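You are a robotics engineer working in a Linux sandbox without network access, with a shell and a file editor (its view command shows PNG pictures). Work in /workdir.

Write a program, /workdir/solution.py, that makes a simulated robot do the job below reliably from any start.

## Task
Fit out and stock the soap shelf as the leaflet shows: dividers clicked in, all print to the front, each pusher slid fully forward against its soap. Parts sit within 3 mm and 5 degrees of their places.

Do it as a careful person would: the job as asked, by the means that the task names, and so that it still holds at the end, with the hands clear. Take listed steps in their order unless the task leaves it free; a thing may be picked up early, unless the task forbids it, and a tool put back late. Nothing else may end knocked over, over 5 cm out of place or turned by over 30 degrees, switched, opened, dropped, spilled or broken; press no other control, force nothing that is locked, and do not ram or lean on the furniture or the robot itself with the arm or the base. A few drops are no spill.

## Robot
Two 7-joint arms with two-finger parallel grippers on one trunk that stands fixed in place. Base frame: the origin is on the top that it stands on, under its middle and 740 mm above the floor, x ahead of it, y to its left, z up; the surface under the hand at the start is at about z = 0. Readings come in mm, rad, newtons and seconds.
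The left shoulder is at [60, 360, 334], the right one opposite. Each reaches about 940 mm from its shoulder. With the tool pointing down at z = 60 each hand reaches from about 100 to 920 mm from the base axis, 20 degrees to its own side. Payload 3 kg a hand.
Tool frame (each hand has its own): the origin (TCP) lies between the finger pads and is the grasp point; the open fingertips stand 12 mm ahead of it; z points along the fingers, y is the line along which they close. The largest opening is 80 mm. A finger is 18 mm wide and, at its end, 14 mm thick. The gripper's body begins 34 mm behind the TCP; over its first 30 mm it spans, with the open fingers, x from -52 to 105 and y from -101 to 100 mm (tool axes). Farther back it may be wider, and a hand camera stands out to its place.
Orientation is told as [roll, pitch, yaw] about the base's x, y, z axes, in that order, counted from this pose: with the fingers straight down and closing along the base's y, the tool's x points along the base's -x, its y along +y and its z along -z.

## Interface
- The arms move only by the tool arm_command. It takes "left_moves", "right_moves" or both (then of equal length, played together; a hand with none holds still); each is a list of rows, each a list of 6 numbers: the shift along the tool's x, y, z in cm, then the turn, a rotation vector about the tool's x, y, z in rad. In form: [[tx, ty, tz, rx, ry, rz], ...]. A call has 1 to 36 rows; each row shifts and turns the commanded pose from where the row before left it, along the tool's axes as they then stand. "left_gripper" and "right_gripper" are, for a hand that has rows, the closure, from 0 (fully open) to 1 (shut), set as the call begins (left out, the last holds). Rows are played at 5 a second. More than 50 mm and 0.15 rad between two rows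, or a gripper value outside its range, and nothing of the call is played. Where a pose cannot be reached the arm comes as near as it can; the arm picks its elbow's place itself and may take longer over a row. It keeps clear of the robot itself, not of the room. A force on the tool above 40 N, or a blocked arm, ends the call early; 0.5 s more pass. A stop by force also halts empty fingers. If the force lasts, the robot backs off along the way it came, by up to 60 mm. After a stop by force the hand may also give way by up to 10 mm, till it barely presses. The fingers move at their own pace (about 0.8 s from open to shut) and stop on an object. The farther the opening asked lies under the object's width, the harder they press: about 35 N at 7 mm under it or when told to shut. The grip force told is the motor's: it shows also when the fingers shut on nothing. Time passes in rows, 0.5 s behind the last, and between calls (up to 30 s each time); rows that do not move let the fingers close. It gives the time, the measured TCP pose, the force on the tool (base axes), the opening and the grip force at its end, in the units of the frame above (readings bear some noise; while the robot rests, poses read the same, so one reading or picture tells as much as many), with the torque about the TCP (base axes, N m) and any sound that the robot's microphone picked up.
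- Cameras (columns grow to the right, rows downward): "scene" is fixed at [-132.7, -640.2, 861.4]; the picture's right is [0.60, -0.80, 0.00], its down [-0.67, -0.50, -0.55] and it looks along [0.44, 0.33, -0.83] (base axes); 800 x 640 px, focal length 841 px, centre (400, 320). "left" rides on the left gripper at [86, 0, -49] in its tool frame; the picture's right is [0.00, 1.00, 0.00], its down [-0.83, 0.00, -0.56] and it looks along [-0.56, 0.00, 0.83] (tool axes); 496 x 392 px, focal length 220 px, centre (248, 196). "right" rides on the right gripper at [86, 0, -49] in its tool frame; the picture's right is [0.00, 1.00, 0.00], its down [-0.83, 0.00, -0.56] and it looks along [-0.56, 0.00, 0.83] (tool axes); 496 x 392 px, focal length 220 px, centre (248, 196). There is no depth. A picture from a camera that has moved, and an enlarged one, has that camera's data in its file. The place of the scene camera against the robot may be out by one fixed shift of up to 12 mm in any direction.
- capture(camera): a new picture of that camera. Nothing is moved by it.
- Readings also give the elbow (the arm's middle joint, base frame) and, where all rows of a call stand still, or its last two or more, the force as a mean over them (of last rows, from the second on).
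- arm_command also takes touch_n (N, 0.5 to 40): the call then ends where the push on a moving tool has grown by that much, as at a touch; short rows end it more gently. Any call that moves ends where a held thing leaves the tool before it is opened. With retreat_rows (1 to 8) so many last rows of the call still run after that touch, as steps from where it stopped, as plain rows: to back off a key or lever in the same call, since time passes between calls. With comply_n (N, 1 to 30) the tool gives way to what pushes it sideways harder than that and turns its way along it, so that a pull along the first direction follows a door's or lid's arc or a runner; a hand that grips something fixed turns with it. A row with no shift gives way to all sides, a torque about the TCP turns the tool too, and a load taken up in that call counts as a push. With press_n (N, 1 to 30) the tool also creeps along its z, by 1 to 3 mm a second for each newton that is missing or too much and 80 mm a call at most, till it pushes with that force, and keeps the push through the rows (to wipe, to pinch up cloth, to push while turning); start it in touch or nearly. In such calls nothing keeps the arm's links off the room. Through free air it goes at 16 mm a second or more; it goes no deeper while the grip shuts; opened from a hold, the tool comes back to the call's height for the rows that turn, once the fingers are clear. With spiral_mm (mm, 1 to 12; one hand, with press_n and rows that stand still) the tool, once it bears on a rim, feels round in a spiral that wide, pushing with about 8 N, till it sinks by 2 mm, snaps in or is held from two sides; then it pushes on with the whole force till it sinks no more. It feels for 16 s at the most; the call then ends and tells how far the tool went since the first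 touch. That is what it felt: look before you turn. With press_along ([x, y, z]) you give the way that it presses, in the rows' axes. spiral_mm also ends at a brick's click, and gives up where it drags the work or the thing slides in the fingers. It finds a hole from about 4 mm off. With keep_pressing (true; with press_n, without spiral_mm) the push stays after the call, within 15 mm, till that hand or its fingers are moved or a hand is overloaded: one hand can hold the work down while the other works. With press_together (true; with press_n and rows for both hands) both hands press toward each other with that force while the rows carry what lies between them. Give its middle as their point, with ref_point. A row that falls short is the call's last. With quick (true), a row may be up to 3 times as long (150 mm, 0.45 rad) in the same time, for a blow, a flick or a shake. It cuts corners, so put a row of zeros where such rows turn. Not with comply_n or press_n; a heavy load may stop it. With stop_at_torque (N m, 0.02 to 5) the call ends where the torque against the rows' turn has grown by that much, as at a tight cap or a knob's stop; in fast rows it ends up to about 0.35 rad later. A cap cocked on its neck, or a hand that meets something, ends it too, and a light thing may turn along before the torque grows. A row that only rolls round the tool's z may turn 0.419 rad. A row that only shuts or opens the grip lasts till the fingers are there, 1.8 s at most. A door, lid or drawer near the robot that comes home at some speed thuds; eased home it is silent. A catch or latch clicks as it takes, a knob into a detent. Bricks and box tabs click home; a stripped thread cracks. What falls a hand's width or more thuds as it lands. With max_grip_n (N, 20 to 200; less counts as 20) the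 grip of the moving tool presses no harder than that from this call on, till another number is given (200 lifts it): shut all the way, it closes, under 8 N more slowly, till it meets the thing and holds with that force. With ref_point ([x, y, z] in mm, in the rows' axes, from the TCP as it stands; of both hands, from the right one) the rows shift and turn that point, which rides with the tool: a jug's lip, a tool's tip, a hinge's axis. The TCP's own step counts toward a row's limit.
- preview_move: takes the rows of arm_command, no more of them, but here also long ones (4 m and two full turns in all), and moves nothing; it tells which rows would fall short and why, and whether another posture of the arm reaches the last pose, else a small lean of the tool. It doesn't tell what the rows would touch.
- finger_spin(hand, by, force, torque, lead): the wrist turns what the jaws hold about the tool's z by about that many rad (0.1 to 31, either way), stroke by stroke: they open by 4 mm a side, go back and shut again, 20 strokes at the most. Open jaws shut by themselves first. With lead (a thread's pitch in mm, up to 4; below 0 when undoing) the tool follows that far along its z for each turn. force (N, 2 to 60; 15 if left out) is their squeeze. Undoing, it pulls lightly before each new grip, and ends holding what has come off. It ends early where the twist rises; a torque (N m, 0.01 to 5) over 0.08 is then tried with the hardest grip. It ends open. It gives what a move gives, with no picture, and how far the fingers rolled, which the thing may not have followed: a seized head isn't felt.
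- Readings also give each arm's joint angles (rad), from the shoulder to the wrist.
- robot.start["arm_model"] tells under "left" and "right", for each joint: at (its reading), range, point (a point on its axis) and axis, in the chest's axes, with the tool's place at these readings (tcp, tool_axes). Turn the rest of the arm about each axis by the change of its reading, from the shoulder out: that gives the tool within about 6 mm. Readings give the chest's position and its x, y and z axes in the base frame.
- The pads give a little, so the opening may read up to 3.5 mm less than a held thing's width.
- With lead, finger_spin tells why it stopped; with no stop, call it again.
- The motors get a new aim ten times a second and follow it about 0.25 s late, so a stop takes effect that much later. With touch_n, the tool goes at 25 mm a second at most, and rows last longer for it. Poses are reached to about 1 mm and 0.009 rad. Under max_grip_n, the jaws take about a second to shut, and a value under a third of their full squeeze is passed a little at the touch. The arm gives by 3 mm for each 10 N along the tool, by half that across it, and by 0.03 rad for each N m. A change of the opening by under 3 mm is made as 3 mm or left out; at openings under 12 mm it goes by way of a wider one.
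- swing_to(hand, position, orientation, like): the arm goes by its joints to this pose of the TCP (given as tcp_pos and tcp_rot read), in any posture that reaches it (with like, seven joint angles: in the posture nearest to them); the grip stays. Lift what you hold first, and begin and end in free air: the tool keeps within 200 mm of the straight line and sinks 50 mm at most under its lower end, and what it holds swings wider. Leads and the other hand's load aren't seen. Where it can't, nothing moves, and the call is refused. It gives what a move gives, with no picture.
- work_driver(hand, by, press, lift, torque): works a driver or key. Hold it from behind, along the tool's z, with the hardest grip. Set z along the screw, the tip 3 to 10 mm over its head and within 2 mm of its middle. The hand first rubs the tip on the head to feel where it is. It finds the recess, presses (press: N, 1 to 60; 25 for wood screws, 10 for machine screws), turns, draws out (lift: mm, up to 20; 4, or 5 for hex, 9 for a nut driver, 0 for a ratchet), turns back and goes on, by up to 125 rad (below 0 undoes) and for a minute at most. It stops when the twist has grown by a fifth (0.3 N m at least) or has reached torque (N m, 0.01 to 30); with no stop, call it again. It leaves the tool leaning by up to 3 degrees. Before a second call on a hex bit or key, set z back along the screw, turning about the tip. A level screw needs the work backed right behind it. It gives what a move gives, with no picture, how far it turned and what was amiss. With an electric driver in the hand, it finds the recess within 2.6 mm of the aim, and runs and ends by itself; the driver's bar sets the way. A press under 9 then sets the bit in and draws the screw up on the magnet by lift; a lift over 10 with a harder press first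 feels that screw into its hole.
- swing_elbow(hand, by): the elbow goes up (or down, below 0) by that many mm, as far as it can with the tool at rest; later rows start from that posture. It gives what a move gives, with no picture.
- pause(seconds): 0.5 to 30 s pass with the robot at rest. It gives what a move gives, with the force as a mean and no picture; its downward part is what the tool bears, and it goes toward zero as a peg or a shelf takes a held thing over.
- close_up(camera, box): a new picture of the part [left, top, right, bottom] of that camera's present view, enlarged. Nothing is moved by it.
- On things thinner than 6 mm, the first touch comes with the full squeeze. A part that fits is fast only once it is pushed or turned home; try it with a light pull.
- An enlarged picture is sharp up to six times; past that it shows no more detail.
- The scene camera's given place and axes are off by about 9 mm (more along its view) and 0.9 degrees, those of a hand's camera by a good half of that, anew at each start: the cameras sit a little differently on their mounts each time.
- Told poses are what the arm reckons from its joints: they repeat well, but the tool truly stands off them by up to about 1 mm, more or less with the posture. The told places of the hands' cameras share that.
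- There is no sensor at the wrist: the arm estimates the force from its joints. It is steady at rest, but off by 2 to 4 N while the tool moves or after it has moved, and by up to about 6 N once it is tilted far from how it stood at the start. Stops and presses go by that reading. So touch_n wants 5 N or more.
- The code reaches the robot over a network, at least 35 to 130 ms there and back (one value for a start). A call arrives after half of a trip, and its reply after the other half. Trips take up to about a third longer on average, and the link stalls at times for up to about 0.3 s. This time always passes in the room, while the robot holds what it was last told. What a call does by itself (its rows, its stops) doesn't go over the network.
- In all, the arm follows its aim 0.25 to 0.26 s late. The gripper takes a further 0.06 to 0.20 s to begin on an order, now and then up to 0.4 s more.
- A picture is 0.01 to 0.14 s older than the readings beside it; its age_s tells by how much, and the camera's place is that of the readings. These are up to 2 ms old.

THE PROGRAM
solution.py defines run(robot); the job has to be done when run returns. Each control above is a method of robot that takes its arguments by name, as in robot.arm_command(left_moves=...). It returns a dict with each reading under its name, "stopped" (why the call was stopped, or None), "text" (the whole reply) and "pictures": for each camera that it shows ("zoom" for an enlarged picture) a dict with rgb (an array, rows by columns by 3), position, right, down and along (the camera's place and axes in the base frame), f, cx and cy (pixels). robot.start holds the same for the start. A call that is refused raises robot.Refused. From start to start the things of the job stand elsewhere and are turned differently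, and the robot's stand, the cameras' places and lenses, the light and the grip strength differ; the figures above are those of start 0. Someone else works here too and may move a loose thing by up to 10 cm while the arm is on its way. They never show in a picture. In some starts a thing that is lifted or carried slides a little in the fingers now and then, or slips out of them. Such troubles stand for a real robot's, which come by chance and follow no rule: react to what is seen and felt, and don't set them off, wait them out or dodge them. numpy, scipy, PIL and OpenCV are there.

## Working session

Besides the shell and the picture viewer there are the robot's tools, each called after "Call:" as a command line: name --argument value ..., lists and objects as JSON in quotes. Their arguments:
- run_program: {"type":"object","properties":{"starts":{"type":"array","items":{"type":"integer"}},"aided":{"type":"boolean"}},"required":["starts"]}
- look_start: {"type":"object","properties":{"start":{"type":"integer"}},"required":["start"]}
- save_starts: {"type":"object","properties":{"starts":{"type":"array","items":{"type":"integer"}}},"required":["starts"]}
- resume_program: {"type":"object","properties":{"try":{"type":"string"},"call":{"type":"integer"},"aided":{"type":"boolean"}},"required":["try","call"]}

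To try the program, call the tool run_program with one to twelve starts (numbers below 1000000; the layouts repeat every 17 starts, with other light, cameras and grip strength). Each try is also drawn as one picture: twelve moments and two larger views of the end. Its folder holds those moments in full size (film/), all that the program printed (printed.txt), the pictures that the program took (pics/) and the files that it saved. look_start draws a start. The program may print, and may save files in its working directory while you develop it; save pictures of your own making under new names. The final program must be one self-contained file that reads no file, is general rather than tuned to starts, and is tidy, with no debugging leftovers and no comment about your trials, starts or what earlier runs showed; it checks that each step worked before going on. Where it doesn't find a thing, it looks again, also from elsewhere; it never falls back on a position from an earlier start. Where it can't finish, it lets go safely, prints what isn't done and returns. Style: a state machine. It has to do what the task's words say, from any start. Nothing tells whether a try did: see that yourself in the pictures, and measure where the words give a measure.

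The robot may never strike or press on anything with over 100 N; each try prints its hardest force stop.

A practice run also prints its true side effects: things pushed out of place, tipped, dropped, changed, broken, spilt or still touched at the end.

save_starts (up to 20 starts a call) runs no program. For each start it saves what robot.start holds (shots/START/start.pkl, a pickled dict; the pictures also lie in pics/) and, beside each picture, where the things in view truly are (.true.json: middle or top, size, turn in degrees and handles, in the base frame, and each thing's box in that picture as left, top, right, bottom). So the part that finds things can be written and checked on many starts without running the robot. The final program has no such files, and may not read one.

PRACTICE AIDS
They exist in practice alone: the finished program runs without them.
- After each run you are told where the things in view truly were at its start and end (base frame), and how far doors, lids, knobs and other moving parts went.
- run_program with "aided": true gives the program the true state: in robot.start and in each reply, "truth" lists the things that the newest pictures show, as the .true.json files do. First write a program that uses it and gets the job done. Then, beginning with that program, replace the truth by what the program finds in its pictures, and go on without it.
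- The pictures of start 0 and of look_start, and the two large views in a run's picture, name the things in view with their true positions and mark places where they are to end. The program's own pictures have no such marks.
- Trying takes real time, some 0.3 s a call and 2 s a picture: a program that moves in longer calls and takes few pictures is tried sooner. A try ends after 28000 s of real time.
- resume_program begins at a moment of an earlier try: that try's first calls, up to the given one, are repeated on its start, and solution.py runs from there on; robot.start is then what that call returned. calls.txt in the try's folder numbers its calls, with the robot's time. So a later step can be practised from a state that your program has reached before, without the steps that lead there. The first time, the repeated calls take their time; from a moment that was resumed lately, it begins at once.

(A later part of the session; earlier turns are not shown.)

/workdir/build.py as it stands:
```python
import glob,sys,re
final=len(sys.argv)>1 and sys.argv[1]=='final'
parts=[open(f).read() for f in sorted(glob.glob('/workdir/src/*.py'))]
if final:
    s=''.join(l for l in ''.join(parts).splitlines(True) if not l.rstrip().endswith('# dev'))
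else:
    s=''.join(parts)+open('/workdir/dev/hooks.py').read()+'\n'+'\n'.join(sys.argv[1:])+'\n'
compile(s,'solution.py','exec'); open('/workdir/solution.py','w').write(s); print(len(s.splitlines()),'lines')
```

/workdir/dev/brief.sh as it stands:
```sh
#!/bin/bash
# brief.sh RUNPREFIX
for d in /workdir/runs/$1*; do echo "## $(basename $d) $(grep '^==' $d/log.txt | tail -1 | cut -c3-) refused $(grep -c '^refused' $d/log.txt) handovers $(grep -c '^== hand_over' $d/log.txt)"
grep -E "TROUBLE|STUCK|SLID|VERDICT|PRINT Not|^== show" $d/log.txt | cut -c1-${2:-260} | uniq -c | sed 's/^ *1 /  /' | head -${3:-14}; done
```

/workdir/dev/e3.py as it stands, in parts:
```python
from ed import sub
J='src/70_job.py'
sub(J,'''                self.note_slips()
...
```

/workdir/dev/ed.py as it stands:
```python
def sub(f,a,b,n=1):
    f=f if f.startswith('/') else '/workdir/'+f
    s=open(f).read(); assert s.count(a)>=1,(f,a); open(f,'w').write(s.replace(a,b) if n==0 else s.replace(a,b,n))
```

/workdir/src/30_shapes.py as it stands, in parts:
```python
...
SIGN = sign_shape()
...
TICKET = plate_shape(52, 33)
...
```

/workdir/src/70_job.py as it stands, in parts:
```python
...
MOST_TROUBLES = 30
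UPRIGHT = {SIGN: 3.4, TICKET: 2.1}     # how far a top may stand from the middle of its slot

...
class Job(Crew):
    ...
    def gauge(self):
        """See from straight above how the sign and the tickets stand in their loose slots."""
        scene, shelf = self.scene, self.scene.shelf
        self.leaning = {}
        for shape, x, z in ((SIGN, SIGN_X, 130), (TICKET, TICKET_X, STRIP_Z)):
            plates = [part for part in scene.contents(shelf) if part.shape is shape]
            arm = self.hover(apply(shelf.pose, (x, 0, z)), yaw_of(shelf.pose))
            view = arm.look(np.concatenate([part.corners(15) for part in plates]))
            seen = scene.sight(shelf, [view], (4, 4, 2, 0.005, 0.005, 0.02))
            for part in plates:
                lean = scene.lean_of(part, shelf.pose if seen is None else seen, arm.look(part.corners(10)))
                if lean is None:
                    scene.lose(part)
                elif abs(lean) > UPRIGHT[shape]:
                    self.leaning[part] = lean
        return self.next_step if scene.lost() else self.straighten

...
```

```bash
cd /workdir; cat dev/t121.py; python3 dev/t121.py 060 2>&1 | tail -40; grep -a "LEAN" runs/060_start437/log.txt runs/060_start438/log.txt runs/062_start434/log.txt | cut -c1-110
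```

```text
import glob,re,collections,os
seqs=[]
for d in sorted(glob.glob('/workdir/runs/'+__import__('sys').argv[1]+'*')):
    if not os.path.exists(d+'/log.txt'): continue
    log=open(d+'/log.txt',errors='ignore').read()
    s=collections.defaultdict(list)
    for m in re.finditer(r'LEAN (\w+ ticket) ([-\d.]+) mm true (\S+)|nudged (\w+ ticket) (\S+)',log):
        if m.group(1): s[m.group(1)].append('%s(%s)'%(m.group(2),m.group(3)))
        else: s[m.group(4)].append('N')
    for k,v in s.items():
        seqs.append((os.path.basename(d),k,v))
print(len(seqs))
for d,k,v in seqs:
    if 'N' in v: print(d,k,' '.join(v))
c=collections.defaultdict(list)
for d,k,v in seqs:
    for x in v:
        if x!='N':
            a,b=x[:-1].split('('); c[b].append(float(a))
import numpy as np
for b in sorted(c): print(b,len(c[b]),np.percentile(c[b],[0,5,25,50,75,95,100]).round(1))
36
060_start433 ocean ticket 1.9(3) 2.2(3) N N 0.0(0) -0.0(0)
060_start433 rose ticket 2.8(5) N N -1.2(2) -0.2(0) -0.2(0)
060_start433 lemon ticket -4.1(8) N N -0.5(0) -0.5(0) -0.3(0)
060_start434 lemon ticket -2.2(5) N N -1.0(0) -0.5(0) -1.2(0) -0.9(0)
060_start437 ocean ticket 3.1(7) N N -1.9(5)
060_start439 rose ticket 3.8(8) N N -0.5(0)
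060_start440 lemon ticket -3.3(6) N N -0.5(0) -0.5(0)
060_start441 rose ticket -3.9(8) N N -0.7(0) -0.3(0)
060_start441 lemon ticket -1.9(3) -2.2(3) N N -0.5(0)
060_start448 ocean ticket -4.1(8) N N -0.3(0)
0 64 [-1.2 -0.7 -0.5  0.   0.2  0.8  1.2]
2 4 [-1.2 -1.2 -1.2 -0.1  1.1  1.3  1.4]
3 11 [-2.2 -2.  -1.8 -1.4  1.8  2.   2.2]
4 2 [-1.7 -1.7 -1.7 -1.6 -1.6 -1.6 -1.6]
5 3 [-2.2 -2.2 -2.  -1.9  0.5  2.3  2.8]
6 1 [-3.3 -3.3 -3.3 -3.3 -3.3 -3.3 -3.3]
7 1 [3.1 3.1 3.1 3.1 3.1 3.1 3.1]
8 4 [-4.1 -4.1 -4.1 -4.  -2.   2.6  3.8]
runs/060_start437/log.txt:   LEAN sign 1.5 mm true 0
runs/060_start437/log.txt:   LEAN ocean ticket 3.1 mm true 7
runs/060_start437/log.txt:   LEAN rose ticket 0.0 mm true 0
runs/060_start437/log.txt:   LEAN lemon ticket -0.5 mm true 0
runs/060_start437/log.txt:   LEAN sign 0.5 mm true 0
runs/060_start437/log.txt:   LEAN ocean ticket -1.9 mm true 5
runs/060_start437/log.txt:   LEAN rose ticket 1.0 mm true 0
runs/060_start437/log.txt:   LEAN lemon ticket 0.5 mm true 0
runs/060_start438/log.txt:   LEAN sign 0.5 mm true 0
runs/060_start438/log.txt:   LEAN ocean ticket -1.7 mm true 4
runs/060_start438/log.txt:   LEAN rose ticket -1.6 mm true 4
runs/060_start438/log.txt:   LEAN lemon ticket 0.5 mm true 0
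runs/062_start434/log.txt:   LEAN sign -0.5 mm true 0
runs/062_start434/log.txt:   LEAN ocean ticket 0.2 mm true 0
runs/062_start434/log.txt:   LEAN rose ticket 0.2 mm true 0
runs/062_start434/log.txt:   LEAN lemon ticket 0.3 mm true 0
```

```bash
cd /workdir/dev; python3 - <<'E'
from ed import sub
sub('src/70_job.py','UPRIGHT = {SIGN: 3.4, TICKET: 2.1} ','UPRIGHT = {SIGN: 3.2, TICKET: 1.6} ')
sub('src/70_job.py','elif abs(lean) > UPRIGHT[shape]:','elif abs(lean) > UPRIGHT[shape] + 0.15 * min(len(self.leans[part]), 4):')
E
cd ..; grep -an -B12 -A3 "TROUBLE the right hand did not" runs/060_start432/log.txt | cut -c1-240; grep -an "40 N\|above 40\|overload\|blocked" runs/060_start448/log.txt | cut -c1-330 | head
```

```text
823-   TRUE ocean ticket d [ 0.3  0.4 -2.1] tilt 2 believed 2.5 
824-   fit 144 held ocean ticket sup 0.98 n 222 d [-0.16  0.01  0.06] [ 0.1 -0.4  0.4]
825-    glide r [ 233.2 -217.3   62.4] err [-0.7  1.1 28. ] [-6. 40. -0.] F [0. 1. 0.] w 51.4 {'touch_n': 10} right hand out of reach, approached as far as the arm can: row 3 (row 3: joint 4 at its end (1 is at the shoulder); short by 4.0 m
826-    glide r [ 233.2 -217.3   60.4] err [-0.   2.2 26.2] [-13.  42.  -4.] F [ 2. -1. -0.] w 51.4 {'touch_n': 10} 
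827-    glide r [ 233.2 -217.3   58.9] err [0.3 0.3 0.6] [ 2.  7. -0.] F [-0.  1. -1.] w 51.4 {'touch_n': 10} 
828-    glide r [ 233.5 -217.    40.4] err [0.1 0.  8.5] [-0. -6.  1.] F [ 1. -1.  1.] w 51.4 {'touch_n': 7} stopped in row 8 (right hand): TOUCH
829-   touched ocean ticket (0, 0) [0.32 0.34 2.5 ] 11.0
830-    glide r [ 233.6 -217.    43.4] err [-0.1 -0.1  5.4] [0. 0. 0.] F [1. 0. 1.] w 51.4 {'touch_n': 10} stopped in row 3 (right hand): TOUCH
831-   seated [0.22 0.24 2.4 ] stopped in row 3 (right hand): the force
832-== release  call 822 t=1284 real=892
833-    glide r [ 233.5 -217.    78.8] err [ -0.1   0.1 -18.7] [-2.  0. -0.] F [ 1.  1. -1.] w 59.5  right hand out of reach, approached as far as the arm can: row 2 (row 2: the arm would meet the robot's body; short by 9.0 mm and 0.0 rad)
834-    glide r [ 233.5 -217.    78.8] err [  0.    0.3 -18.7] [-2.  0. -0.] F [ 1.  1. -1.] w 59.5  right hand out of reach, approached as far as the arm can: row 1 (row 1: the arm would meet the robot's body; short by 9.0 mm and 0.0 rad)
835:TROUBLE the right hand did not get where it should
836-PRINT the right hand did not get where it should; trying again
837-== recover  call 825 t=1288 real=893
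838-    glide r [ 233.5 -216.7   60.1] err [-0.1  0.   0. ] [0. 0. 0.] F [ 1.  1. -1.] w 59.5 {'touch_n': 7} 
166:    glide r [ 305.8 -232.1   51. ] err [ 0.6 -0.5 10.8] [ 0. -2. -0.] F [-1. -0.  1.] w 2.5 {'touch_n': 27} heard: snap | stops so far: 1, the hardest at 40 N | stopped in row 10 (right hand): the force on the tool passed its limit at 40 N (the readings are from after the stop)
169:    glide r [ 306.4 -232.6   91.7] err [0.2 0.1 0.3] [0. 0. 0.] F [-1. -0. -0.] w 12.4  stops so far: 1, the hardest at 40 N
170:    glide r [ 306.4 -232.6  164.7] err [-0.2  0.1 -0.3] [0. 0. 0.] F [-0.  0.  0.] w 12.4  stops so far: 1, the hardest at 40 N
175:    swing r [ 321. -273.  165.] [ 1.47 -0.95 -1.37  2.78 -0.78  1.3   0.28] dq 0.07  stops so far: 1, the hardest at 40 N
176:    swing r [ 330. -360.  165.] [ 1.21 -0.97 -1.35  2.77 -0.84  1.38 -1.18] dq 0.05  stops so far: 1, the hardest at 40 N
179:    glide r [ 325.5 -448.1   81. ] err [-0.4 -0.2  0.3] [-2. -2.  1.] F [-1.  0.  0.] w 17.5  stops so far: 1, the hardest at 40 N
181:    glide r [ 326.3 -448.3   72.5] err [ 0.6 -0.1 -0.5] [ 4.  7. -0.] F [-2.  1. -0.] w 17.5  stops so far: 1, the hardest at 40 N
182:    glide r [ 326.3 -448.3   46.5] err [-0.1 -0.4  0.7] [-2.  0.  1.] F [-1.  0.  1.] w 17.5 {'touch_n': 7} stops so far: 1, the hardest at 40 N
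184:    glide r [ 326.2 -448.6   77.2] err [-0.   0.2 -0.1] [0. 0. 0.] F [-1. -0. -0.] w 2.7  stops so far: 1, the hardest at 40 N
185:    glide r [ 326.2 -448.6  168.2] err [-0.7  0.2 -0.2] [0. 0. 0.] F [-1.  2. -0.] w 2.7  stops so far: 1, the hardest at 40 N
```

```bash
cd /workdir; python3 build.py
```

```text
2930 lines
```

Call:
run_program --starts '[450,451,452,453,454,455,456,457,458,459,460,461]' --aided true

```text
start 450: the program ran to its end; ended at 1365 s after 898 calls; force stops 0; side effects: none; picture: runs/063_start450/film.png
truly, at the start (base frame, mm): front stop middle [379.0, -422.0, 27.0], turned -89.0 degrees; rose soap ticket middle [299.0, -424.0, 21.0], turned -89.0 degrees; rose soap box middle [338.0, 453.0, 44.0], turned -42.0 degrees; rose soap box middle [498.0, -61.0, 44.0], turned 86.0 degrees; front stop middle [419.0, -421.0, 27.0], turned -89.0 degrees; lemon soap ticket middle [339.0, -423.0, 21.0], turned -89.0 degrees; lemon soap box middle [236.0, 368.0, 44.0], turned 43.0 degrees; lemon soap box middle [156.0, 145.0, 44.0], turned 4.0 degrees; front stop middle [459.0, -420.0, 27.0], turned -89.0 degrees; ocean soap ticket middle [259.0, -425.0, 21.0], turned -89.0 degrees; ocean soap box middle [240.0, 240.0, 44.0], turned 87.0 degrees; ocean soap box middle [321.0, 227.0, 44.0], turned 144.0 degrees; offer sign middle [467.0, 196.0, 82.0], turned -119.0 degrees; divider middle [323.0, -215.0, 30.0], turned -81.0 degrees; divider middle [329.0, -250.0, 30.0], turned -81.0 degrees; divider middle [334.0, -286.0, 30.0], turned -81.0 degrees
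truly, at the end (base frame, mm): front stop middle [272.0, 16.0, 35.0], turned -89.0 degrees; rose soap ticket middle [233.0, 16.0, 29.0], turned -89.0 degrees; rose soap box middle [294.0, 15.0, 60.0], turned -90.0 degrees; rose soap box middle [326.0, 16.0, 60.0], turned -90.0 degrees; front stop middle [273.0, -50.0, 35.0], turned -90.0 degrees; lemon soap ticket middle [233.0, -50.0, 29.0], turned -90.0 degrees; lemon soap box middle [326.0, -50.0, 60.0], turned -90.0 degrees; lemon soap box middle [294.0, -52.0, 60.0], turned -90.0 degrees; front stop middle [272.0, -116.0, 35.0], turned -90.0 degrees; ocean soap ticket middle [233.0, -116.0, 29.0], turned -90.0 degrees; ocean soap box middle [326.0, -115.0, 60.0], turned -90.0 degrees; ocean soap box middle [294.0, -115.0, 60.0], turned -90.0 degrees; offer sign middle [434.0, -50.0, 90.0], turned -90.0 degrees; divider middle [350.0, -149.0, 38.0], turned -90.0 degrees; divider middle [350.0, -83.0, 38.0], turned -90.0 degrees; divider middle [350.0, -17.0, 38.0], turned -90.0 degrees
The shelf is fitted out and stocked.

start 451: the program ran to its end; ended at 1613 s after 1019 calls; force stops 0; side effects: none; picture: runs/063_start451/film.png
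truly, at the start (base frame, mm): front stop middle [280.0, -240.0, 27.0], turned -80.0 degrees; rose soap ticket middle [202.0, -254.0, 21.0], turned -80.0 degrees; rose soap box middle [308.0, 506.0, 44.0], turned 52.0 degrees; rose soap box middle [421.0, 637.0, 44.0], turned 46.0 degrees; front stop middle [320.0, -234.0, 27.0], turned -80.0 degrees; lemon soap ticket middle [241.0, -247.0, 21.0], turned -80.0 degrees; lemon soap box middle [234.0, 353.0, 44.0], turned 85.0 degrees; lemon soap box middle [353.0, 316.0, 44.0], turned -43.0 degrees; front stop middle [359.0, -227.0, 27.0], turned -80.0 degrees; ocean soap ticket middle [162.0, -260.0, 21.0], turned -80.0 degrees; ocean soap box middle [601.0, 336.0, 44.0], turned -172.0 degrees; ocean soap box middle [306.0, 419.0, 44.0], turned -126.0 degrees; offer sign middle [449.0, 394.0, 82.0], turned -82.0 degrees; divider middle [352.0, -17.0, 30.0], turned -96.0 degrees; divider middle [348.0, -53.0, 30.0], turned -96.0 degrees; divider middle [345.0, -89.0, 30.0], turned -96.0 degrees
truly, at the end (base frame, mm): front stop middle [271.0, 85.0, 35.0], turned -90.0 degrees; rose soap ticket middle [234.0, 215.0, 29.0], turned -90.0 degrees; rose soap box middle [326.0, 217.0, 60.0], turned -90.0 degrees; rose soap box middle [294.0, 215.0, 60.0], turned -90.0 degrees; front stop middle [273.0, 150.0, 35.0], turned -90.0 degrees; lemon soap ticket middle [233.0, 151.0, 29.0], turned -90.0 degrees; lemon soap box middle [326.0, 150.0, 60.0], turned -90.0 degrees; lemon soap box middle [294.0, 150.0, 60.0], turned -90.0 degrees; front stop middle [273.0, 216.0, 35.0], turned -90.0 degrees; ocean soap ticket middle [233.0, 84.0, 29.0], turned -90.0 degrees; ocean soap box middle [326.0, 84.0, 60.0], turned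 -90.0 degrees; ocean soap box middle [294.0, 85.0, 60.0], turned -90.0 degrees; offer sign middle [434.0, 151.0, 90.0], turned -90.0 degrees; divider middle [350.0, 51.0, 38.0], turned -90.0 degrees; divider middle [350.0, 117.0, 38.0], turned -90.0 degrees; divider middle [350.0, 183.0, 38.0], turned -90.0 degrees
The shelf is fitted out and stocked.

start 452: the program ran to its end; ended at 1391 s after 907 calls; force stops 0; side effects: none; picture: runs/063_start452/film.png
truly, at the start (base frame, mm): front stop middle [337.0, -363.0, 27.0], turned -85.0 degrees; rose soap ticket middle [257.0, -370.0, 21.0], turned -85.0 degrees; front stop middle [377.0, -359.0, 27.0], turned -85.0 degrees; lemon soap ticket middle [297.0, -366.0, 21.0], turned -85.0 degrees; lemon soap box middle [485.0, -23.0, 44.0], turned 64.0 degrees; lemon soap box middle [286.0, 362.0, 44.0], turned 121.0 degrees; front stop middle [417.0, -356.0, 27.0], turned -85.0 degrees; ocean soap ticket middle [217.0, -373.0, 21.0], turned -85.0 degrees; ocean soap box middle [298.0, 233.0, 44.0], turned 28.0 degrees; ocean soap box middle [517.0, 426.0, 44.0], turned -26.0 degrees; offer sign middle [425.0, 375.0, 82.0], turned -99.0 degrees; divider middle [229.0, -129.0, 30.0], turned -89.0 degrees; divider middle [230.0, -165.0, 30.0], turned -89.0 degrees; divider middle [231.0, -201.0, 30.0], turned -89.0 degrees; divider middle [231.0, -237.0, 30.0], turned -89.0 degrees; leaflet middle [655.0, 57.0, 133.0], turned -92.0 degrees
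truly, at the end (base frame, mm): front stop middle [271.0, 117.0, 35.0], turned -90.0 degrees; rose soap ticket middle [234.0, 115.0, 29.0], turned -90.0 degrees; rose soap box middle [293.0, 116.0, 60.0], turned -90.0 degrees; rose soap box middle [325.0, 116.0, 60.0], turned -90.0 degrees; front stop middle [272.0, 51.0, 35.0], turned -89.0 degrees; lemon soap ticket middle [234.0, 51.0, 29.0], turned -90.0 degrees; lemon soap box middle [326.0, 51.0, 60.0], turned -90.0 degrees; lemon soap box middle [294.0, 51.0, 60.0], turned -90.0 degrees; front stop middle [273.0, -16.0, 35.0], turned -90.0 degrees; ocean soap ticket middle [233.0, -16.0, 29.0], turned -90.0 degrees; ocean soap box middle [326.0, -15.0, 60.0], turned -90.0 degrees; ocean soap box middle [294.0, -16.0, 60.0], turned -90.0 degrees; offer sign middle [434.0, 50.0, 90.0], turned -90.0 degrees; divider middle [350.0, -49.0, 38.0], turned -90.0 degrees; divider middle [350.0, 17.0, 38.0], turned -90.0 degrees; divider middle [349.0, 83.0, 38.0], turned -90.0 degrees
truly, parts that move: left pusher slides from 0 (shut) to 118 (open) mm: -0 at the start, -0 to -0 on the way, -0 at the end
The shelf is fitted out and stocked.

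start 453: the program ran to its end; ended at 1838 s after 1153 calls; force stops 0; side effects: none; picture: runs/063_start453/film.png
truly, at the start (base frame, mm): front stop middle [336.0, -451.0, 27.0], turned -73.0 degrees; rose soap ticket middle [260.0, -474.0, 21.0], turned -73.0 degrees; rose soap box middle [608.0, 273.0, 44.0], turned -175.0 degrees; front stop middle [375.0, -439.0, 27.0], turned -73.0 degrees; lemon soap ticket middle [298.0, -462.0, 21.0], turned -73.0 degrees; lemon soap box middle [328.0, 134.0, 44.0], turned -165.0 degrees; lemon soap box middle [535.0, 193.0, 44.0], turned -83.0 degrees; front stop middle [413.0, -428.0, 27.0], turned -73.0 degrees; ocean soap ticket middle [221.0, -485.0, 21.0], turned -73.0 degrees; ocean soap box middle [206.0, 174.0, 44.0], turned 156.0 degrees; ocean soap box middle [290.0, 438.0, 44.0], turned -69.0 degrees; offer sign middle [429.0, 249.0, 82.0], turned -89.0 degrees; divider middle [330.0, -231.0, 30.0], turned -96.0 degrees; divider middle [326.0, -266.0, 30.0], turned -96.0 degrees; divider middle [322.0, -302.0, 30.0], turned -96.0 degrees; divider middle [318.0, -338.0, 30.0], turned -96.0 degrees
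truly, at the end (base frame, mm): front stop middle [273.0, -50.0, 35.0], turned -90.0 degrees; rose soap ticket middle [234.0, 17.0, 29.0], turned -90.0 degrees; rose soap box middle [326.0, 15.0, 60.0], turned -90.0 degrees; rose soap box middle [294.0, 16.0, 60.0], turned -90.0 degrees; front stop middle [273.0, 16.0, 35.0], turned -90.0 degrees; lemon soap ticket middle [234.0, -50.0, 29.0], turned -90.0 degrees; lemon soap box middle [294.0, -49.0, 60.0], turned -90.0 degrees; lemon soap box middle [326.0, -51.0, 60.0], turned -90.0 degrees; front stop middle [271.0, -116.0, 35.0], turned -90.0 degrees; ocean soap ticket middle [234.0, -116.0, 29.0], turned -89.0 degrees; ocean soap box middle [294.0, -115.0, 60.0], turned -90.0 degrees; ocean soap box middle [326.0, -116.0, 60.0], turned -90.0 degrees; offer sign middle [434.0, -50.0, 90.0], turned -90.0 degrees; divider middle [350.0, -149.0, 38.0], turned -90.0 degrees; divider middle [350.0, -83.0, 38.0], turned -90.0 degrees; divider middle [350.0, -17.0, 38.0], turned -90.0 degrees
The shelf is fitted out and stocked.

start 454: the program ran to its end; ended at 1746 s after 1048 calls; force stops 0; side effects: none; picture: runs/063_start454/film.png
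truly, at the start (base frame, mm): front stop middle [320.0, -568.0, 27.0], turned -103.0 degrees; rose soap ticket middle [242.0, -550.0, 21.0], turned -103.0 degrees; rose soap box middle [567.0, 177.0, 44.0], turned 30.0 degrees; rose soap box middle [279.0, 89.0, 44.0], turned 62.0 degrees; front stop middle [359.0, -577.0, 27.0], turned -103.0 degrees; lemon soap ticket middle [281.0, -559.0, 21.0], turned -103.0 degrees; lemon soap box middle [113.0, 177.0, 44.0], turned -11.0 degrees; lemon soap box middle [482.0, 75.0, 44.0], turned 3.0 degrees; front stop middle [398.0, -586.0, 27.0], turned -103.0 degrees; ocean soap ticket middle [203.0, -541.0, 21.0], turned -103.0 degrees; ocean soap box middle [291.0, 342.0, 44.0], turned -10.0 degrees; ocean soap box middle [197.0, 8.0, 44.0], turned -18.0 degrees; offer sign middle [428.0, 172.0, 82.0], turned -91.0 degrees; divider middle [292.0, -318.0, 30.0], turned -102.0 degrees; divider middle [284.0, -353.0, 30.0], turned -102.0 degrees; divider middle [276.0, -388.0, 30.0], turned -102.0 degrees
truly, at the end (base frame, mm): front stop middle [273.0, -83.0, 35.0], turned -89.0 degrees; rose soap ticket middle [234.0, -83.0, 29.0], turned -91.0 degrees; rose soap box middle [294.0, -83.0, 60.0], turned -90.0 degrees; rose soap box middle [326.0, -84.0, 60.0], turned -90.0 degrees; lemon soap ticket middle [235.0, -150.0, 29.0], turned -90.0 degrees; lemon soap box middle [326.0, -151.0, 60.0], turned -90.0 degrees; lemon soap box middle [294.0, -151.0, 60.0], turned -90.0 degrees; front stop middle [272.0, -150.0, 35.0], turned -90.0 degrees; ocean soap ticket middle [234.0, -216.0, 29.0], turned -89.0 degrees; ocean soap box middle [294.0, -216.0, 60.0], turned -90.0 degrees; ocean soap box middle [326.0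, -216.0, 60.0], turned -90.0 degrees; offer sign middle [433.0, -150.0, 90.0], turned -89.0 degrees; divider middle [350.0, -117.0, 38.0], turned -90.0 degrees; divider middle [350.0, -51.0, 38.0], turned -90.0 degrees; divider middle [350.0, -183.0, 38.0], turned -90.0 degrees; divider middle [350.0, -249.0, 38.0], turned -90.0 degrees
truly, parts that move: right pusher slides from 0 (shut) to 118 (open) mm: 0 at the start, 0 to 58 on the way, 58 at the end; left pusher slides from 0 (shut) to 118 (open) mm: 0 at the start, 0 to 58 on the way, 58 at the end; middle pusher slides from 0 (shut) to 118 (open) mm: 0 at the start, 0 to 58 on the way, 58 at the end
no grip serves for the front stop
Not done: front stop

start 455: the program ran to its end; ended at 1605 s after 991 calls; force stops 0; side effects: none; picture: runs/063_start455/film.png
truly, at the start (base frame, mm): front stop middle [364.0, -342.0, 27.0], turned -81.0 degrees; rose soap ticket middle [285.0, -355.0, 21.0], turned -81.0 degrees; rose soap box middle [56.0, 208.0, 44.0], turned -166.0 degrees; rose soap box middle [269.0, 407.0, 44.0], turned -32.0 degrees; front stop middle [404.0, -335.0, 27.0], turned -81.0 degrees; lemon soap ticket middle [325.0, -348.0, 21.0], turned -81.0 degrees; lemon soap box middle [388.0, 246.0, 44.0], turned -172.0 degrees; lemon soap box middle [241.0, 312.0, 44.0], turned 116.0 degrees; front stop middle [443.0, -328.0, 27.0], turned -81.0 degrees; ocean soap ticket middle [246.0, -361.0, 21.0], turned -81.0 degrees; ocean soap box middle [164.0, 219.0, 44.0], turned 73.0 degrees; ocean soap box middle [431.0, 468.0, 44.0], turned -39.0 degrees; offer sign middle [583.0, 295.0, 82.0], turned -74.0 degrees; divider middle [307.0, -119.0, 30.0],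 turned -75.0 degrees; divider middle [316.0, -154.0, 30.0], turned -75.0 degrees; divider middle [326.0, -189.0, 30.0], turned -75.0 degrees
truly, at the end (base frame, mm): front stop middle [273.0, 116.0, 35.0], turned -90.0 degrees; rose soap ticket middle [232.0, 116.0, 28.0], turned -90.0 degrees; rose soap box middle [326.0, 116.0, 60.0], turned -90.0 degrees; rose soap box middle [294.0, 116.0, 60.0], turned -90.0 degrees; front stop middle [273.0, 50.0, 35.0], turned -90.0 degrees; lemon soap ticket middle [253.0, 54.0, 25.0], turned -88.0 degrees; lemon soap box middle [326.0, 51.0, 60.0], turned -90.0 degrees; lemon soap box middle [294.0, 51.0, 60.0], turned -90.0 degrees; front stop middle [273.0, -16.0, 35.0], turned -90.0 degrees; ocean soap ticket middle [235.0, -16.0, 29.0], turned -90.0 degrees; ocean soap box middle [326.0, -16.0, 60.0], turned -90.0 degrees; ocean soap box middle [294.0, -16.0, 60.0], turned -90.0 degrees; offer sign middle [583.0, 295.0, 82.0], turned -74.0 degrees; divider middle [350.0, -49.0, 38.0], turned -90.0 degrees; divider middle [350.0, 17.0, 38.0], turned -90.0 degrees; divider middle [350.0, 83.0, 38.0], turned -90.0 degrees
no grip serves for the lemon ticket
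Not done: lemon ticket, sign

start 456: the program ran to its end; ended at 1357 s after 875 calls; force stops 0; side effects: none; picture: runs/063_start456/film.png
truly, at the start (base frame, mm): front stop middle [371.0, -340.0, 27.0], turned -77.0 degrees; rose soap ticket middle [294.0, -358.0, 21.0], turned -77.0 degrees; rose soap box middle [244.0, 427.0, 44.0], turned -52.0 degrees; rose soap box middle [490.0, 16.0, 44.0], turned -100.0 degrees; front stop middle [410.0, -330.0, 27.0], turned -77.0 degrees; lemon soap ticket middle [333.0, -349.0, 21.0], turned -77.0 degrees; lemon soap box middle [167.0, 95.0, 44.0], turned 59.0 degrees; lemon soap box middle [286.0, 299.0, 44.0], turned 119.0 degrees; front stop middle [449.0, -321.0, 27.0], turned -77.0 degrees; ocean soap ticket middle [255.0, -368.0, 21.0], turned -77.0 degrees; ocean soap box middle [130.0, 185.0, 44.0], turned -85.0 degrees; ocean soap box middle [435.0, 418.0, 44.0], turned 18.0 degrees; offer sign middle [361.0, 280.0, 82.0], turned -90.0 degrees; divider middle [305.0, -120.0, 30.0], turned -99.0 degrees; divider middle [299.0, -156.0, 30.0], turned -99.0 degrees; divider middle [293.0, -191.0, 30.0], turned -99.0 degrees
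truly, at the end (base frame, mm): front stop middle [271.0, 116.0, 35.0], turned -90.0 degrees; rose soap ticket middle [233.0, 116.0, 29.0], turned -90.0 degrees; rose soap box middle [326.0, 116.0, 60.0], turned -90.0 degrees; rose soap box middle [294.0, 116.0, 60.0], turned -90.0 degrees; front stop middle [272.0, 50.0, 35.0], turned -90.0 degrees; lemon soap ticket middle [234.0, 50.0, 29.0], turned -90.0 degrees; lemon soap box middle [294.0, 51.0, 60.0], turned -90.0 degrees; lemon soap box middle [326.0, 51.0, 60.0], turned -90.0 degrees; front stop middle [271.0, -15.0, 35.0], turned -90.0 degrees; ocean soap ticket middle [233.0, -17.0, 29.0], turned -90.0 degrees; ocean soap box middle [326.0, -17.0, 60.0], turned -90.0 degrees; ocean soap box middle [294.0, -16.0, 60.0], turned -90.0 degrees; offer sign middle [433.0, 51.0, 90.0], turned -90.0 degrees; divider middle [349.0, 149.0, 38.0], turned -90.0 degrees; divider middle [350.0, -49.0, 38.0], turned -90.0 degrees; divider middle [350.0, 17.0, 38.0], turned -90.0 degrees
The shelf is fitted out and stocked.

start 457: the program ran to its end; ended at 1240 s after 827 calls; force stops 0; side effects: none; picture: runs/063_start457/film.png
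truly, at the start (base frame, mm): front stop middle [370.0, -336.0, 27.0], turned -91.0 degrees; rose soap ticket middle [290.0, -335.0, 21.0], turned -91.0 degrees; rose soap box middle [517.0, 379.0, 44.0], turned 168.0 degrees; front stop middle [410.0, -337.0, 27.0], turned -91.0 degrees; lemon soap ticket middle [330.0, -336.0, 21.0], turned -91.0 degrees; lemon soap box middle [295.0, 267.0, 44.0], turned 107.0 degrees; lemon soap box middle [369.0, 454.0, 44.0], turned 124.0 degrees; front stop middle [450.0, -337.0, 27.0], turned -91.0 degrees; ocean soap ticket middle [250.0, -334.0, 21.0], turned -91.0 degrees; ocean soap box middle [399.0, 167.0, 44.0], turned 103.0 degrees; ocean soap box middle [171.0, 71.0, 44.0], turned 132.0 degrees; offer sign middle [451.0, 285.0, 82.0], turned -90.0 degrees; divider middle [318.0, -153.0, 30.0], turned -93.0 degrees; divider middle [316.0, -189.0, 30.0], turned -93.0 degrees; divider middle [314.0, -225.0, 30.0], turned -93.0 degrees; divider middle [312.0, -261.0, 30.0], turned -93.0 degrees
truly, at the end (base frame, mm): front stop middle [271.0, 66.0, 35.0], turned -90.0 degrees; rose soap ticket middle [234.0, 67.0, 29.0], turned -90.0 degrees; rose soap box middle [294.0, 67.0, 60.0], turned -90.0 degrees; rose soap box middle [326.0, 67.0, 60.0], turned -90.0 degrees; front stop middle [271.0, 0.0, 35.0], turned -90.0 degrees; lemon soap ticket middle [233.0, 1.0, 29.0], turned -90.0 degrees; lemon soap box middle [325.0, -1.0, 60.0], turned -90.0 degrees; lemon soap box middle [293.0, 0.0, 60.0], turned -90.0 degrees; front stop middle [272.0, -66.0, 35.0], turned -90.0 degrees; ocean soap ticket middle [234.0, -65.0, 29.0], turned -90.0 degrees; ocean soap box middle [293.0, -66.0, 60.0], turned -90.0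 degrees; ocean soap box middle [325.0, -66.0, 60.0], turned -90.0 degrees; divider middle [349.0, -99.0, 38.0], turned -90.0 degrees; divider middle [349.0, -33.0, 38.0], turned -90.0 degrees; divider middle [349.0, 33.0, 38.0], turned -90.0 degrees; divider middle [350.0, 99.0, 38.0], turned -90.0 degrees
The shelf is fitted out and stocked.

start 458: the program ran to its end; ended at 1177 s after 789 calls; force stops 0; side effects: none; picture: runs/063_start458/film.png
truly, at the start (base frame, mm): front stop middle [338.0, -241.0, 27.0], turned -96.0 degrees; rose soap ticket middle [259.0, -233.0, 21.0], turned -96.0 degrees; rose soap box middle [307.0, 527.0, 44.0], turned -30.0 degrees; rose soap box middle [122.0, 154.0, 44.0], turned 170.0 degrees; front stop middle [378.0, -245.0, 27.0], turned -96.0 degrees; lemon soap ticket middle [298.0, -237.0, 21.0], turned -96.0 degrees; lemon soap box middle [271.0, 427.0, 44.0], turned 128.0 degrees; lemon soap box middle [232.0, 316.0, 44.0], turned 32.0 degrees; front stop middle [418.0, -249.0, 27.0], turned -96.0 degrees; ocean soap ticket middle [219.0, -229.0, 21.0], turned -96.0 degrees; ocean soap box middle [404.0, 317.0, 44.0], turned -131.0 degrees; ocean soap box middle [531.0, 450.0, 44.0], turned -24.0 degrees; offer sign middle [449.0, 474.0, 82.0], turned -92.0 degrees; divider middle [318.0, -39.0, 30.0], turned -90.0 degrees; divider middle [318.0, -75.0, 30.0], turned -90.0 degrees; divider middle [318.0, -111.0, 30.0], turned -90.0 degrees
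truly, at the end (base frame, mm): front stop middle [273.0, 150.0, 35.0], turned -90.0 degrees; rose soap ticket middle [233.0, 215.0, 29.0], turned -90.0 degrees; rose soap box middle [325.0, 215.0, 60.0], turned -90.0 degrees; rose soap box middle [293.0, 216.0, 60.0], turned -90.0 degrees; front stop middle [273.0, 215.0, 35.0], turned -90.0 degrees; lemon soap ticket middle [234.0, 149.0, 29.0], turned -90.0 degrees; lemon soap box middle [294.0, 149.0, 60.0], turned -90.0 degrees; lemon soap box middle [326.0, 150.0, 60.0], turned -90.0 degrees; front stop middle [271.0, 83.0, 35.0], turned -90.0 degrees; ocean soap ticket middle [233.0, 83.0, 29.0], turned -90.0 degrees; ocean soap box middle [326.0, 83.0, 60.0], turned -90.0 degrees; ocean soap box middle [294.0, 84.0, 60.0], turned -90.0 degrees; offer sign middle [432.0, 149.0, 90.0], turned -90.0 degrees; divider middle [350.0, 50.0, 38.0], turned -90.0 degrees; divider middle [350.0, 116.0, 38.0], turned -90.0 degrees; divider middle [349.0, 182.0, 38.0], turned -90.0 degrees
The shelf is fitted out and stocked.

start 459: the program ran to its end; ended at 1452 s after 966 calls; force stops 0; side effects: none; picture: runs/063_start459/film.png
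truly, at the start (base frame, mm): front stop middle [377.0, -555.0, 27.0], turned -102.0 degrees; rose soap ticket middle [299.0, -538.0, 21.0], turned -102.0 degrees; rose soap box middle [516.0, -218.0, 44.0], turned -89.0 degrees; front stop middle [416.0, -564.0, 27.0], turned -102.0 degrees; lemon soap ticket middle [338.0, -547.0, 21.0], turned -102.0 degrees; lemon soap box middle [490.0, 290.0, 44.0], turned -176.0 degrees; lemon soap box middle [328.0, 23.0, 44.0], turned 43.0 degrees; front stop middle [456.0, -573.0, 27.0], turned -102.0 degrees; ocean soap ticket middle [260.0, -530.0, 21.0], turned -102.0 degrees; ocean soap box middle [315.0, 109.0, 44.0], turned -62.0 degrees; ocean soap box middle [560.0, 169.0, 44.0], turned 121.0 degrees; offer sign middle [425.0, 129.0, 82.0], turned -86.0 degrees; divider middle [371.0, -327.0, 30.0], turned -89.0 degrees; divider middle [371.0, -363.0, 30.0], turned -89.0 degrees; divider middle [372.0, -399.0, 30.0], turned -89.0 degrees; divider middle [372.0, -435.0, 30.0], turned -89.0 degrees
truly, at the end (base frame, mm): front stop middle [272.0, -84.0, 35.0], turned -90.0 degrees; rose soap ticket middle [234.0, -85.0, 29.0], turned -90.0 degrees; rose soap box middle [325.0, -83.0, 60.0], turned -90.0 degrees; rose soap box middle [293.0, -84.0, 60.0], turned -90.0 degrees; front stop middle [273.0, -150.0, 35.0], turned -90.0 degrees; lemon soap ticket middle [234.0, -150.0, 29.0], turned -90.0 degrees; lemon soap box middle [293.0, -150.0, 60.0], turned -90.0 degrees; lemon soap box middle [325.0, -149.0, 60.0], turned -90.0 degrees; front stop middle [273.0, -216.0, 35.0], turned -90.0 degrees; ocean soap ticket middle [233.0, -217.0, 29.0], turned -90.0 degrees; ocean soap box middle [326.0, -216.0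, 60.0], turned -90.0 degrees; ocean soap box middle [294.0, -216.0, 60.0], turned -90.0 degrees; offer sign middle [434.0, -150.0, 90.0], turned -90.0 degrees; divider middle [350.0, -249.0, 38.0], turned -90.0 degrees; divider middle [350.0, -183.0, 38.0], turned -90.0 degrees; divider middle [349.0, -117.0, 38.0], turned -90.0 degrees
The shelf is fitted out and stocked.

start 460: the program ran to its end; ended at 1344 s after 904 calls; force stops 0; side effects: none; picture: runs/063_start460/film.png
truly, at the start (base frame, mm): front stop middle [367.0, -438.0, 27.0], turned -81.0 degrees; rose soap ticket middle [288.0, -450.0, 21.0], turned -81.0 degrees; rose soap box middle [162.0, 192.0, 44.0], turned 69.0 degrees; front stop middle [407.0, -432.0, 27.0], turned -81.0 degrees; lemon soap ticket middle [328.0, -444.0, 21.0], turned -81.0 degrees; lemon soap box middle [476.0, 396.0, 44.0], turned 169.0 degrees; front stop middle [446.0, -425.0, 27.0], turned -81.0 degrees; ocean soap ticket middle [249.0, -457.0, 21.0], turned -81.0 degrees; ocean soap box middle [495.0, 54.0, 44.0], turned -32.0 degrees; offer sign middle [423.0, 216.0, 82.0], turned -73.0 degrees; divider middle [316.0, -221.0, 30.0], turned -89.0 degrees; divider middle [317.0, -257.0, 30.0], turned -89.0 degrees; divider middle [317.0, -293.0, 30.0], turned -89.0 degrees; divider middle [318.0, -329.0, 30.0], turned -89.0 degrees; leaflet middle [644.0, -42.0, 133.0], turned -89.0 degrees; divider holder middle [317.0, -275.0, 6.0], turned -89.0 degrees
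truly, at the end (base frame, mm): front stop middle [271.0, 16.0, 35.0], turned -90.0 degrees; rose soap ticket middle [234.0, 17.0, 29.0], turned -89.0 degrees; rose soap box middle [293.0, 16.0, 60.0], turned -90.0 degrees; rose soap box middle [325.0, 17.0, 60.0], turned -90.0 degrees; front stop middle [271.0, -50.0, 35.0], turned -90.0 degrees; lemon soap ticket middle [234.0, -49.0, 29.0], turned -90.0 degrees; lemon soap box middle [326.0, -51.0, 60.0], turned -90.0 degrees; lemon soap box middle [294.0, -49.0, 60.0], turned -90.0 degrees; front stop middle [273.0, -115.0, 35.0], turned -89.0 degrees; ocean soap ticket middle [234.0, -115.0, 29.0], turned -90.0 degrees; ocean soap box middle [326.0, -115.0, 60.0], turned -90.0 degrees; ocean soap box middle [294.0, -114.0, 60.0], turned -90.0 degrees; offer sign middle [434.0, -50.0, 90.0], turned -90.0 degrees; divider middle [350.0, -148.0, 38.0], turned -90.0 degrees; divider middle [350.0, -82.0, 38.0], turned -90.0 degrees; divider middle [349.0, -16.0, 38.0], turned -90.0 degrees
truly, parts that move: right pusher slides from 0 (shut) to 118 (open) mm: -0 at the start, -0 to -0 on the way, 0 at the end; left pusher slides from 0 (shut) to 118 (open) mm: -0 at the start, -0 to -0 on the way, 0 at the end; middle pusher slides from 0 (shut) to 118 (open) mm: 0 at the start, 0 to 0 on the way, 0 at the end
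The shelf is fitted out and stocked.

start 461: the program ran to its end; ended at 1240 s after 834 calls; force stops 0; side effects: none; picture: runs/063_start461/film.png
truly, at the start (base frame, mm): front stop middle [344.0, -533.0, 27.0], turned -83.0 degrees; rose soap ticket middle [265.0, -542.0, 21.0], turned -83.0 degrees; rose soap box middle [271.0, 154.0, 44.0], turned 141.0 degrees; rose soap box middle [92.0, 58.0, 44.0], turned 6.0 degrees; front stop middle [384.0, -528.0, 27.0], turned -83.0 degrees; lemon soap ticket middle [304.0, -538.0, 21.0], turned -83.0 degrees; lemon soap box middle [551.0, 92.0, 44.0], turned -23.0 degrees; lemon soap box middle [159.0, 181.0, 44.0], turned -73.0 degrees; front stop middle [423.0, -523.0, 27.0], turned -83.0 degrees; ocean soap ticket middle [225.0, -547.0, 21.0], turned -83.0 degrees; ocean soap box middle [405.0, 345.0, 44.0], turned -48.0 degrees; ocean soap box middle [102.0, -69.0, 44.0], turned 146.0 degrees; offer sign middle [435.0, 105.0, 82.0], turned -101.0 degrees; divider middle [310.0, -310.0, 30.0], turned -94.0 degrees; divider middle [308.0, -345.0, 30.0], turned -94.0 degrees; divider middle [305.0, -381.0, 30.0], turned -94.0 degrees
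truly, at the end (base frame, mm): front stop middle [273.0, -84.0, 35.0], turned -90.0 degrees; rose soap ticket middle [234.0, -84.0, 29.0], turned -90.0 degrees; rose soap box middle [293.0, -83.0, 60.0], turned -90.0 degrees; rose soap box middle [325.0, -83.0, 60.0], turned -90.0 degrees; front stop middle [272.0, -216.0, 35.0], turned -90.0 degrees; lemon soap ticket middle [233.0, -150.0, 29.0], turned -89.0 degrees; lemon soap box middle [294.0, -151.0, 60.0], turned -90.0 degrees; lemon soap box middle [326.0, -150.0, 60.0], turned -90.0 degrees; front stop middle [271.0, -149.0, 35.0], turned -90.0 degrees; ocean soap ticket middle [234.0, -217.0, 29.0], turned -90.0 degrees; ocean soap box middle [294.0, -215.0, 60.0], turned -90.0 degrees; ocean soap box middle [326.0, -215.0, 60.0], turned -90.0 degrees; offer sign middle [433.0, -150.0, 90.0], turned -90.0 degrees; divider middle [350.0, -183.0, 38.0], turned -90.0 degrees; divider middle [350.0, -117.0, 38.0], turned -90.0 degrees; divider middle [349.0, -51.0, 38.0], turned -90.0 degrees
The shelf is fitted out and stocked.
```

```bash
cd /workdir; dev/brief.sh 063 200 14; grep -an "" runs/063_start454/log.txt | grep -a "plan\|TROUBLE\|STUCK\|found front\|TRUE front\|review front\|seated\|== inspect\|== dislodge\|SLID" | cut -c1-200 | sed -n '8,75p'
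```

```text
## 063_start450  report  call 896 t=1365 real=982 refused 4 handovers 0
  TROUBLE the sign is not where it was
  VERDICT ['divider ?', 'front stop [-1.4  0.3  0. ] tilt 4 yaw -0']
## 063_start451  report  call 1017 t=1613 real=1177 refused 1 handovers 4
     SLID
  TROUBLE the right hand did not get where it should
  TROUBLE the sign is not where it was
  VERDICT ['divider ?']
## 063_start452  report  call 905 t=1390 real=1017 refused 3 handovers 4
      3    SLID
  VERDICT ['divider ?', 'front stop [-1.5  0.7  0. ] tilt 4 yaw 0']
## 063_start453  report  call 1151 t=1838 real=1325 refused 4 handovers 3
  TROUBLE the rose ticket has slipped out of the right hand
  TROUBLE the fingers met something beside the rose ticket
  == show  call 760 t=1211 real=977
     SLID
  TROUBLE the left hand did not close on the rose ticket
  TROUBLE the lemon ticket has slipped out of the right hand
  == show  call 941 t=1515 real=1163
  VERDICT ['divider ?', 'front stop [-2.4 -0.7  0. ] tilt 4 yaw -0']
## 063_start454  report  call 1046 t=1745 real=1487 refused 4 handovers 6
     SLID
  TROUBLE the shelf is not where it was
  TROUBLE no grip has served for the front stop
  STUCK no grip serves for the front stop
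  PRINT Not done: front stop
  VERDICT ['front stop [-0.  -0.3 -0. ] tilt 4 yaw -0', 'front stop ?']
## 063_start455  report  call 989 t=1605 real=1273 refused 3 handovers 4
     SLID
  TROUBLE the ocean soap has slipped out of the right hand
     SLID
      2 TROUBLE the lemon soap has slipped out of the right hand
  TROUBLE the lemon ticket has slipped out of the left hand
  TROUBLE no grip has served for the lemon ticket
  STUCK no grip serves for the lemon ticket
  PRINT Not done: lemon ticket, sign
  VERDICT ['divider ?', 'rose ticket [-1.4 -0.1 -0.5] tilt 8 yaw -0', 'ocean ticket [ 1.4 -0.1  0.5] tilt 5 yaw -0', 'lemon ticket [19.5  3.9 -3.5] tilt 38 yaw 2', 'sign ?']
## 063_start456  report  call 873 t=1357 real=1008 refused 3 handovers 2
     SLID
  VERDICT ['divider ?', 'front stop [-1.4  1.1  0. ] tilt 4 yaw -0']
## 063_start457  report  call 825 t=1240 real=886 refused 1 handovers 0
     SLID
  VERDICT ['divider ?', 'front stop [-1.1 -0.4  0. ] tilt 4 yaw 0', 'front stop [-1.  -0.4  0. ] tilt 4 yaw 0']
## 063_start458  report  call 787 t=1177 real=892 refused 1 handovers 0
     SLID
  VERDICT ['divider ?', 'front stop [-1.1 -0.1  0. ] tilt 4 yaw -0']
## 063_start459  report  call 964 t=1452 real=1049 refused 5 handovers 0
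     SLID
  TROUBLE the rose soap has slipped out of the right hand
     SLID
  VERDICT ['divider ?']
## 063_start460  report  call 902 t=1344 real=961 refused 3 handovers 0
     SLID
  TROUBLE the rose soap has slipped out of the right hand
     SLID
  VERDICT ['divider ?', 'front stop [-1.5 -0.7  0. ] tilt 4 yaw -0', 'front stop [-1.7 -0.7  0. ] tilt 4 yaw -0']
## 063_start461  report  call 832 t=1240 real=916 refused 3 handovers 0
     SLID
  TROUBLE the sign is not where it was
  VERDICT ['divider ?', 'front stop [-1.8  1.2  0. ] tilt 4 yaw -0', 'front stop [-1.1  0.2  0. ] tilt 4 yaw -0']
202:   seated [ 0.39 -0.06  0.59] heard: snap | stopped in row 6 (right ha
208:  plan front stop [ 320. -566.] front stop cost 2.7 [('right', 'Z/X o15 l0 a0', 0, 121), ('right', 'Z/X o15 l0 a0', 0, 113)]
229:   TRUE front stop d [-0.3  1.6 -1. ] tilt 0 believed 0.1 
241:   seated [-0.22 -0.13  1.19] stopped in row 6 (right hand): the force
246:   fit 036 review front stop sup 0.86 n 200 d [ 0.09  0.14 -0.18] [ 3.8 -7.1 11.3]
250:  plan front stop [ 398. -586.] front stop cost 3.4 [('right', 'Z/X o15 l0 a0', 0, 121), ('right', 'Z/X o15 l0 a0', 0, 113)]
267:   TRUE front stop d [ 0.3  0.6 -0.1] tilt 0 believed 0.1 
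277:   seated [-0.17 -0.06  1.71] stopped in row 3 (right hand): the force
282:   fit 042 review front stop sup 0.90 n 202 d [ 0.16 -0.75  0.26] [  4.9 -74.1   5.3]
286:  plan front stop [ 359. -577.] front stop cost 3.7 [('right', 'Z/x o21 l-12 a0', 0, 121), ('right', 'Z/x o21 l-12 a0', 0, 113)]
308:   TRUE front stop d [ 0.1  0.  -0.4] tilt 0 believed 0.2 
320:   seated [0.41 0.32 1.64] stopped in row 5 (right hand): the force
325:   fit 048 review front stop sup 0.96 n 164 d [0.89 0.88 0.07] [-20.3  11.4   1. ]
329:  plan ocean soap [290. 341.] first ocean soap cost 2.9 [('left', 'Z/X o24 l36 a0', 0, 125), ('left', 'Z/X o24 l36 a0', 0, 109)]
360:   seated [ 0.81 -0.65  1.43] 
367:  plan lemon soap [481.  74.] first lemon soap cost 2.5 [('left', 'Z/x o24 l-12 a0', 0, 125), ('left', 'Z/x o24 l-12 a0', 0, 109)]
397:   seated [-0.71 -0.04  1.32] 
406:  plan rose soap [565. 177.] first rose soap cost 0.8 [('left', 'Z/X o24 l0 a0', 0, 125), ('left', 'Z/X o24 l0 a0', 0, 109)]
439:   seated [0.92 0.25 1.37] stopped in row 4 (left hand): the force 
447:  plan ocean soap [197.   7.] second ocean soap cost 1.1 [('left', 'Z/X o17 l0 a0', 0, 125), ('left', 'Z/X o17 l0 a0', 0, 109)]
476:   seated [ 0.36 -0.57  1.17] 
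485:  plan rose soap [278.  88.] second rose soap cost 2.1 [('left', 'Z/X o17 l0 a0', 0, 125), ('left', 'Z/X o17 l0 a0', 0, 109)]
516:   seated [0.52 0.09 1.33] stopped in row 5 (left hand): the force 
524:  plan lemon soap [112. 177.] second lemon soap cost 6.3 [('right', 'Z/x o17 l-12 a14', 0, 125), ('right', 'Z/x o17 l-12 a14', 0, 109)]
554:   seated [-0.04 -0.09  0.86] stopped in row 14 (right hand): the forc
598:  plan rose ticket [ 243. -550.] rose ticket cost 7.2 [('right', 'Z/Y o13 l-10 a0', 0, 121), ('right', 'Z/Y o13 l-10 a0', 0, 113)]
632:   seated [-0.29 -0.65  1.39] stopped in row 3 (right hand): the force
640:  plan ocean ticket [ 204. -541.] ocean ticket cost 11.0 [('right', 'Z/Y o9 l-10 a0', 0, 62), ('right', 'Z/Y o9 l-10 a0', 0, 61)]
739:   SLID
789:   seated [0.03 0.27 1.85] stopped in row 4 (right hand): the force
797:  plan lemon ticket [ 282. -559.] lemon ticket cost 10.1 [('right', 'Z/y o5 l0 a0', 0, 121), ('right', 'Z/y o5 l0 a0', 6, 113)]
832:   seated [ 0.08 -0.06  5.35] 
840:  plan sign [429. 173.] sign cost 0.5 [('left', 'Z/X o21 l0 a0', 0, 121), ('left', 'Z/X o21 l0 a0', 0, 113)]
866:TROUBLE the shelf is not where it was
889:   fit 157 review front stop sup 0.46 n 168 d [0.01 0.13 0.08] [-0.8  3.  -5.4]
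920:   seated [-0.91  0.55  2.23] stopped in row 7 (left hand): the force 
935:   TRUE front stop d [ -18.2 -109.1    2.1] tilt 0 believed 83.3 OFF
936:  found front stop (array([382. , -59.1,  14.7]), -86.4)
952:   fit 174 review front stop sup 0.73 n 366 d [0.25 0.17 0.06] [ 2.9 20.1  6.9]
954:   fit 175 review front stop sup 0.79 n 317 d [0.16 0.07 0.06] [-6.3 35.5  1.3]
987:   TRUE front stop d [  17.2 -119.2  166.9] tilt 0 believed 90.0 OFF
988:  found front stop (array([ 397. , -269.8,   17.8]), -47.2)
1000:   TRUE front stop d [ -30.9 -132.2  113.2] tilt 0 believed 81.0 OFF
1001:  found front stop (array([ 398. , -228.7,   23.8]), -49.5)
1004:== dislodge  call 1025 t=1671 real=1246
1007:== dislodge  call 1025 t=1671 real=1288
1010:== dislodge  call 1025 t=1671 real=1331
1013:== dislodge  call 1025 t=1671 real=1371
1016:== dislodge  call 1025 t=1671 real=1412
1019:TROUBLE no grip has served for the front stop
1026:STUCK no grip serves for the front stop
```

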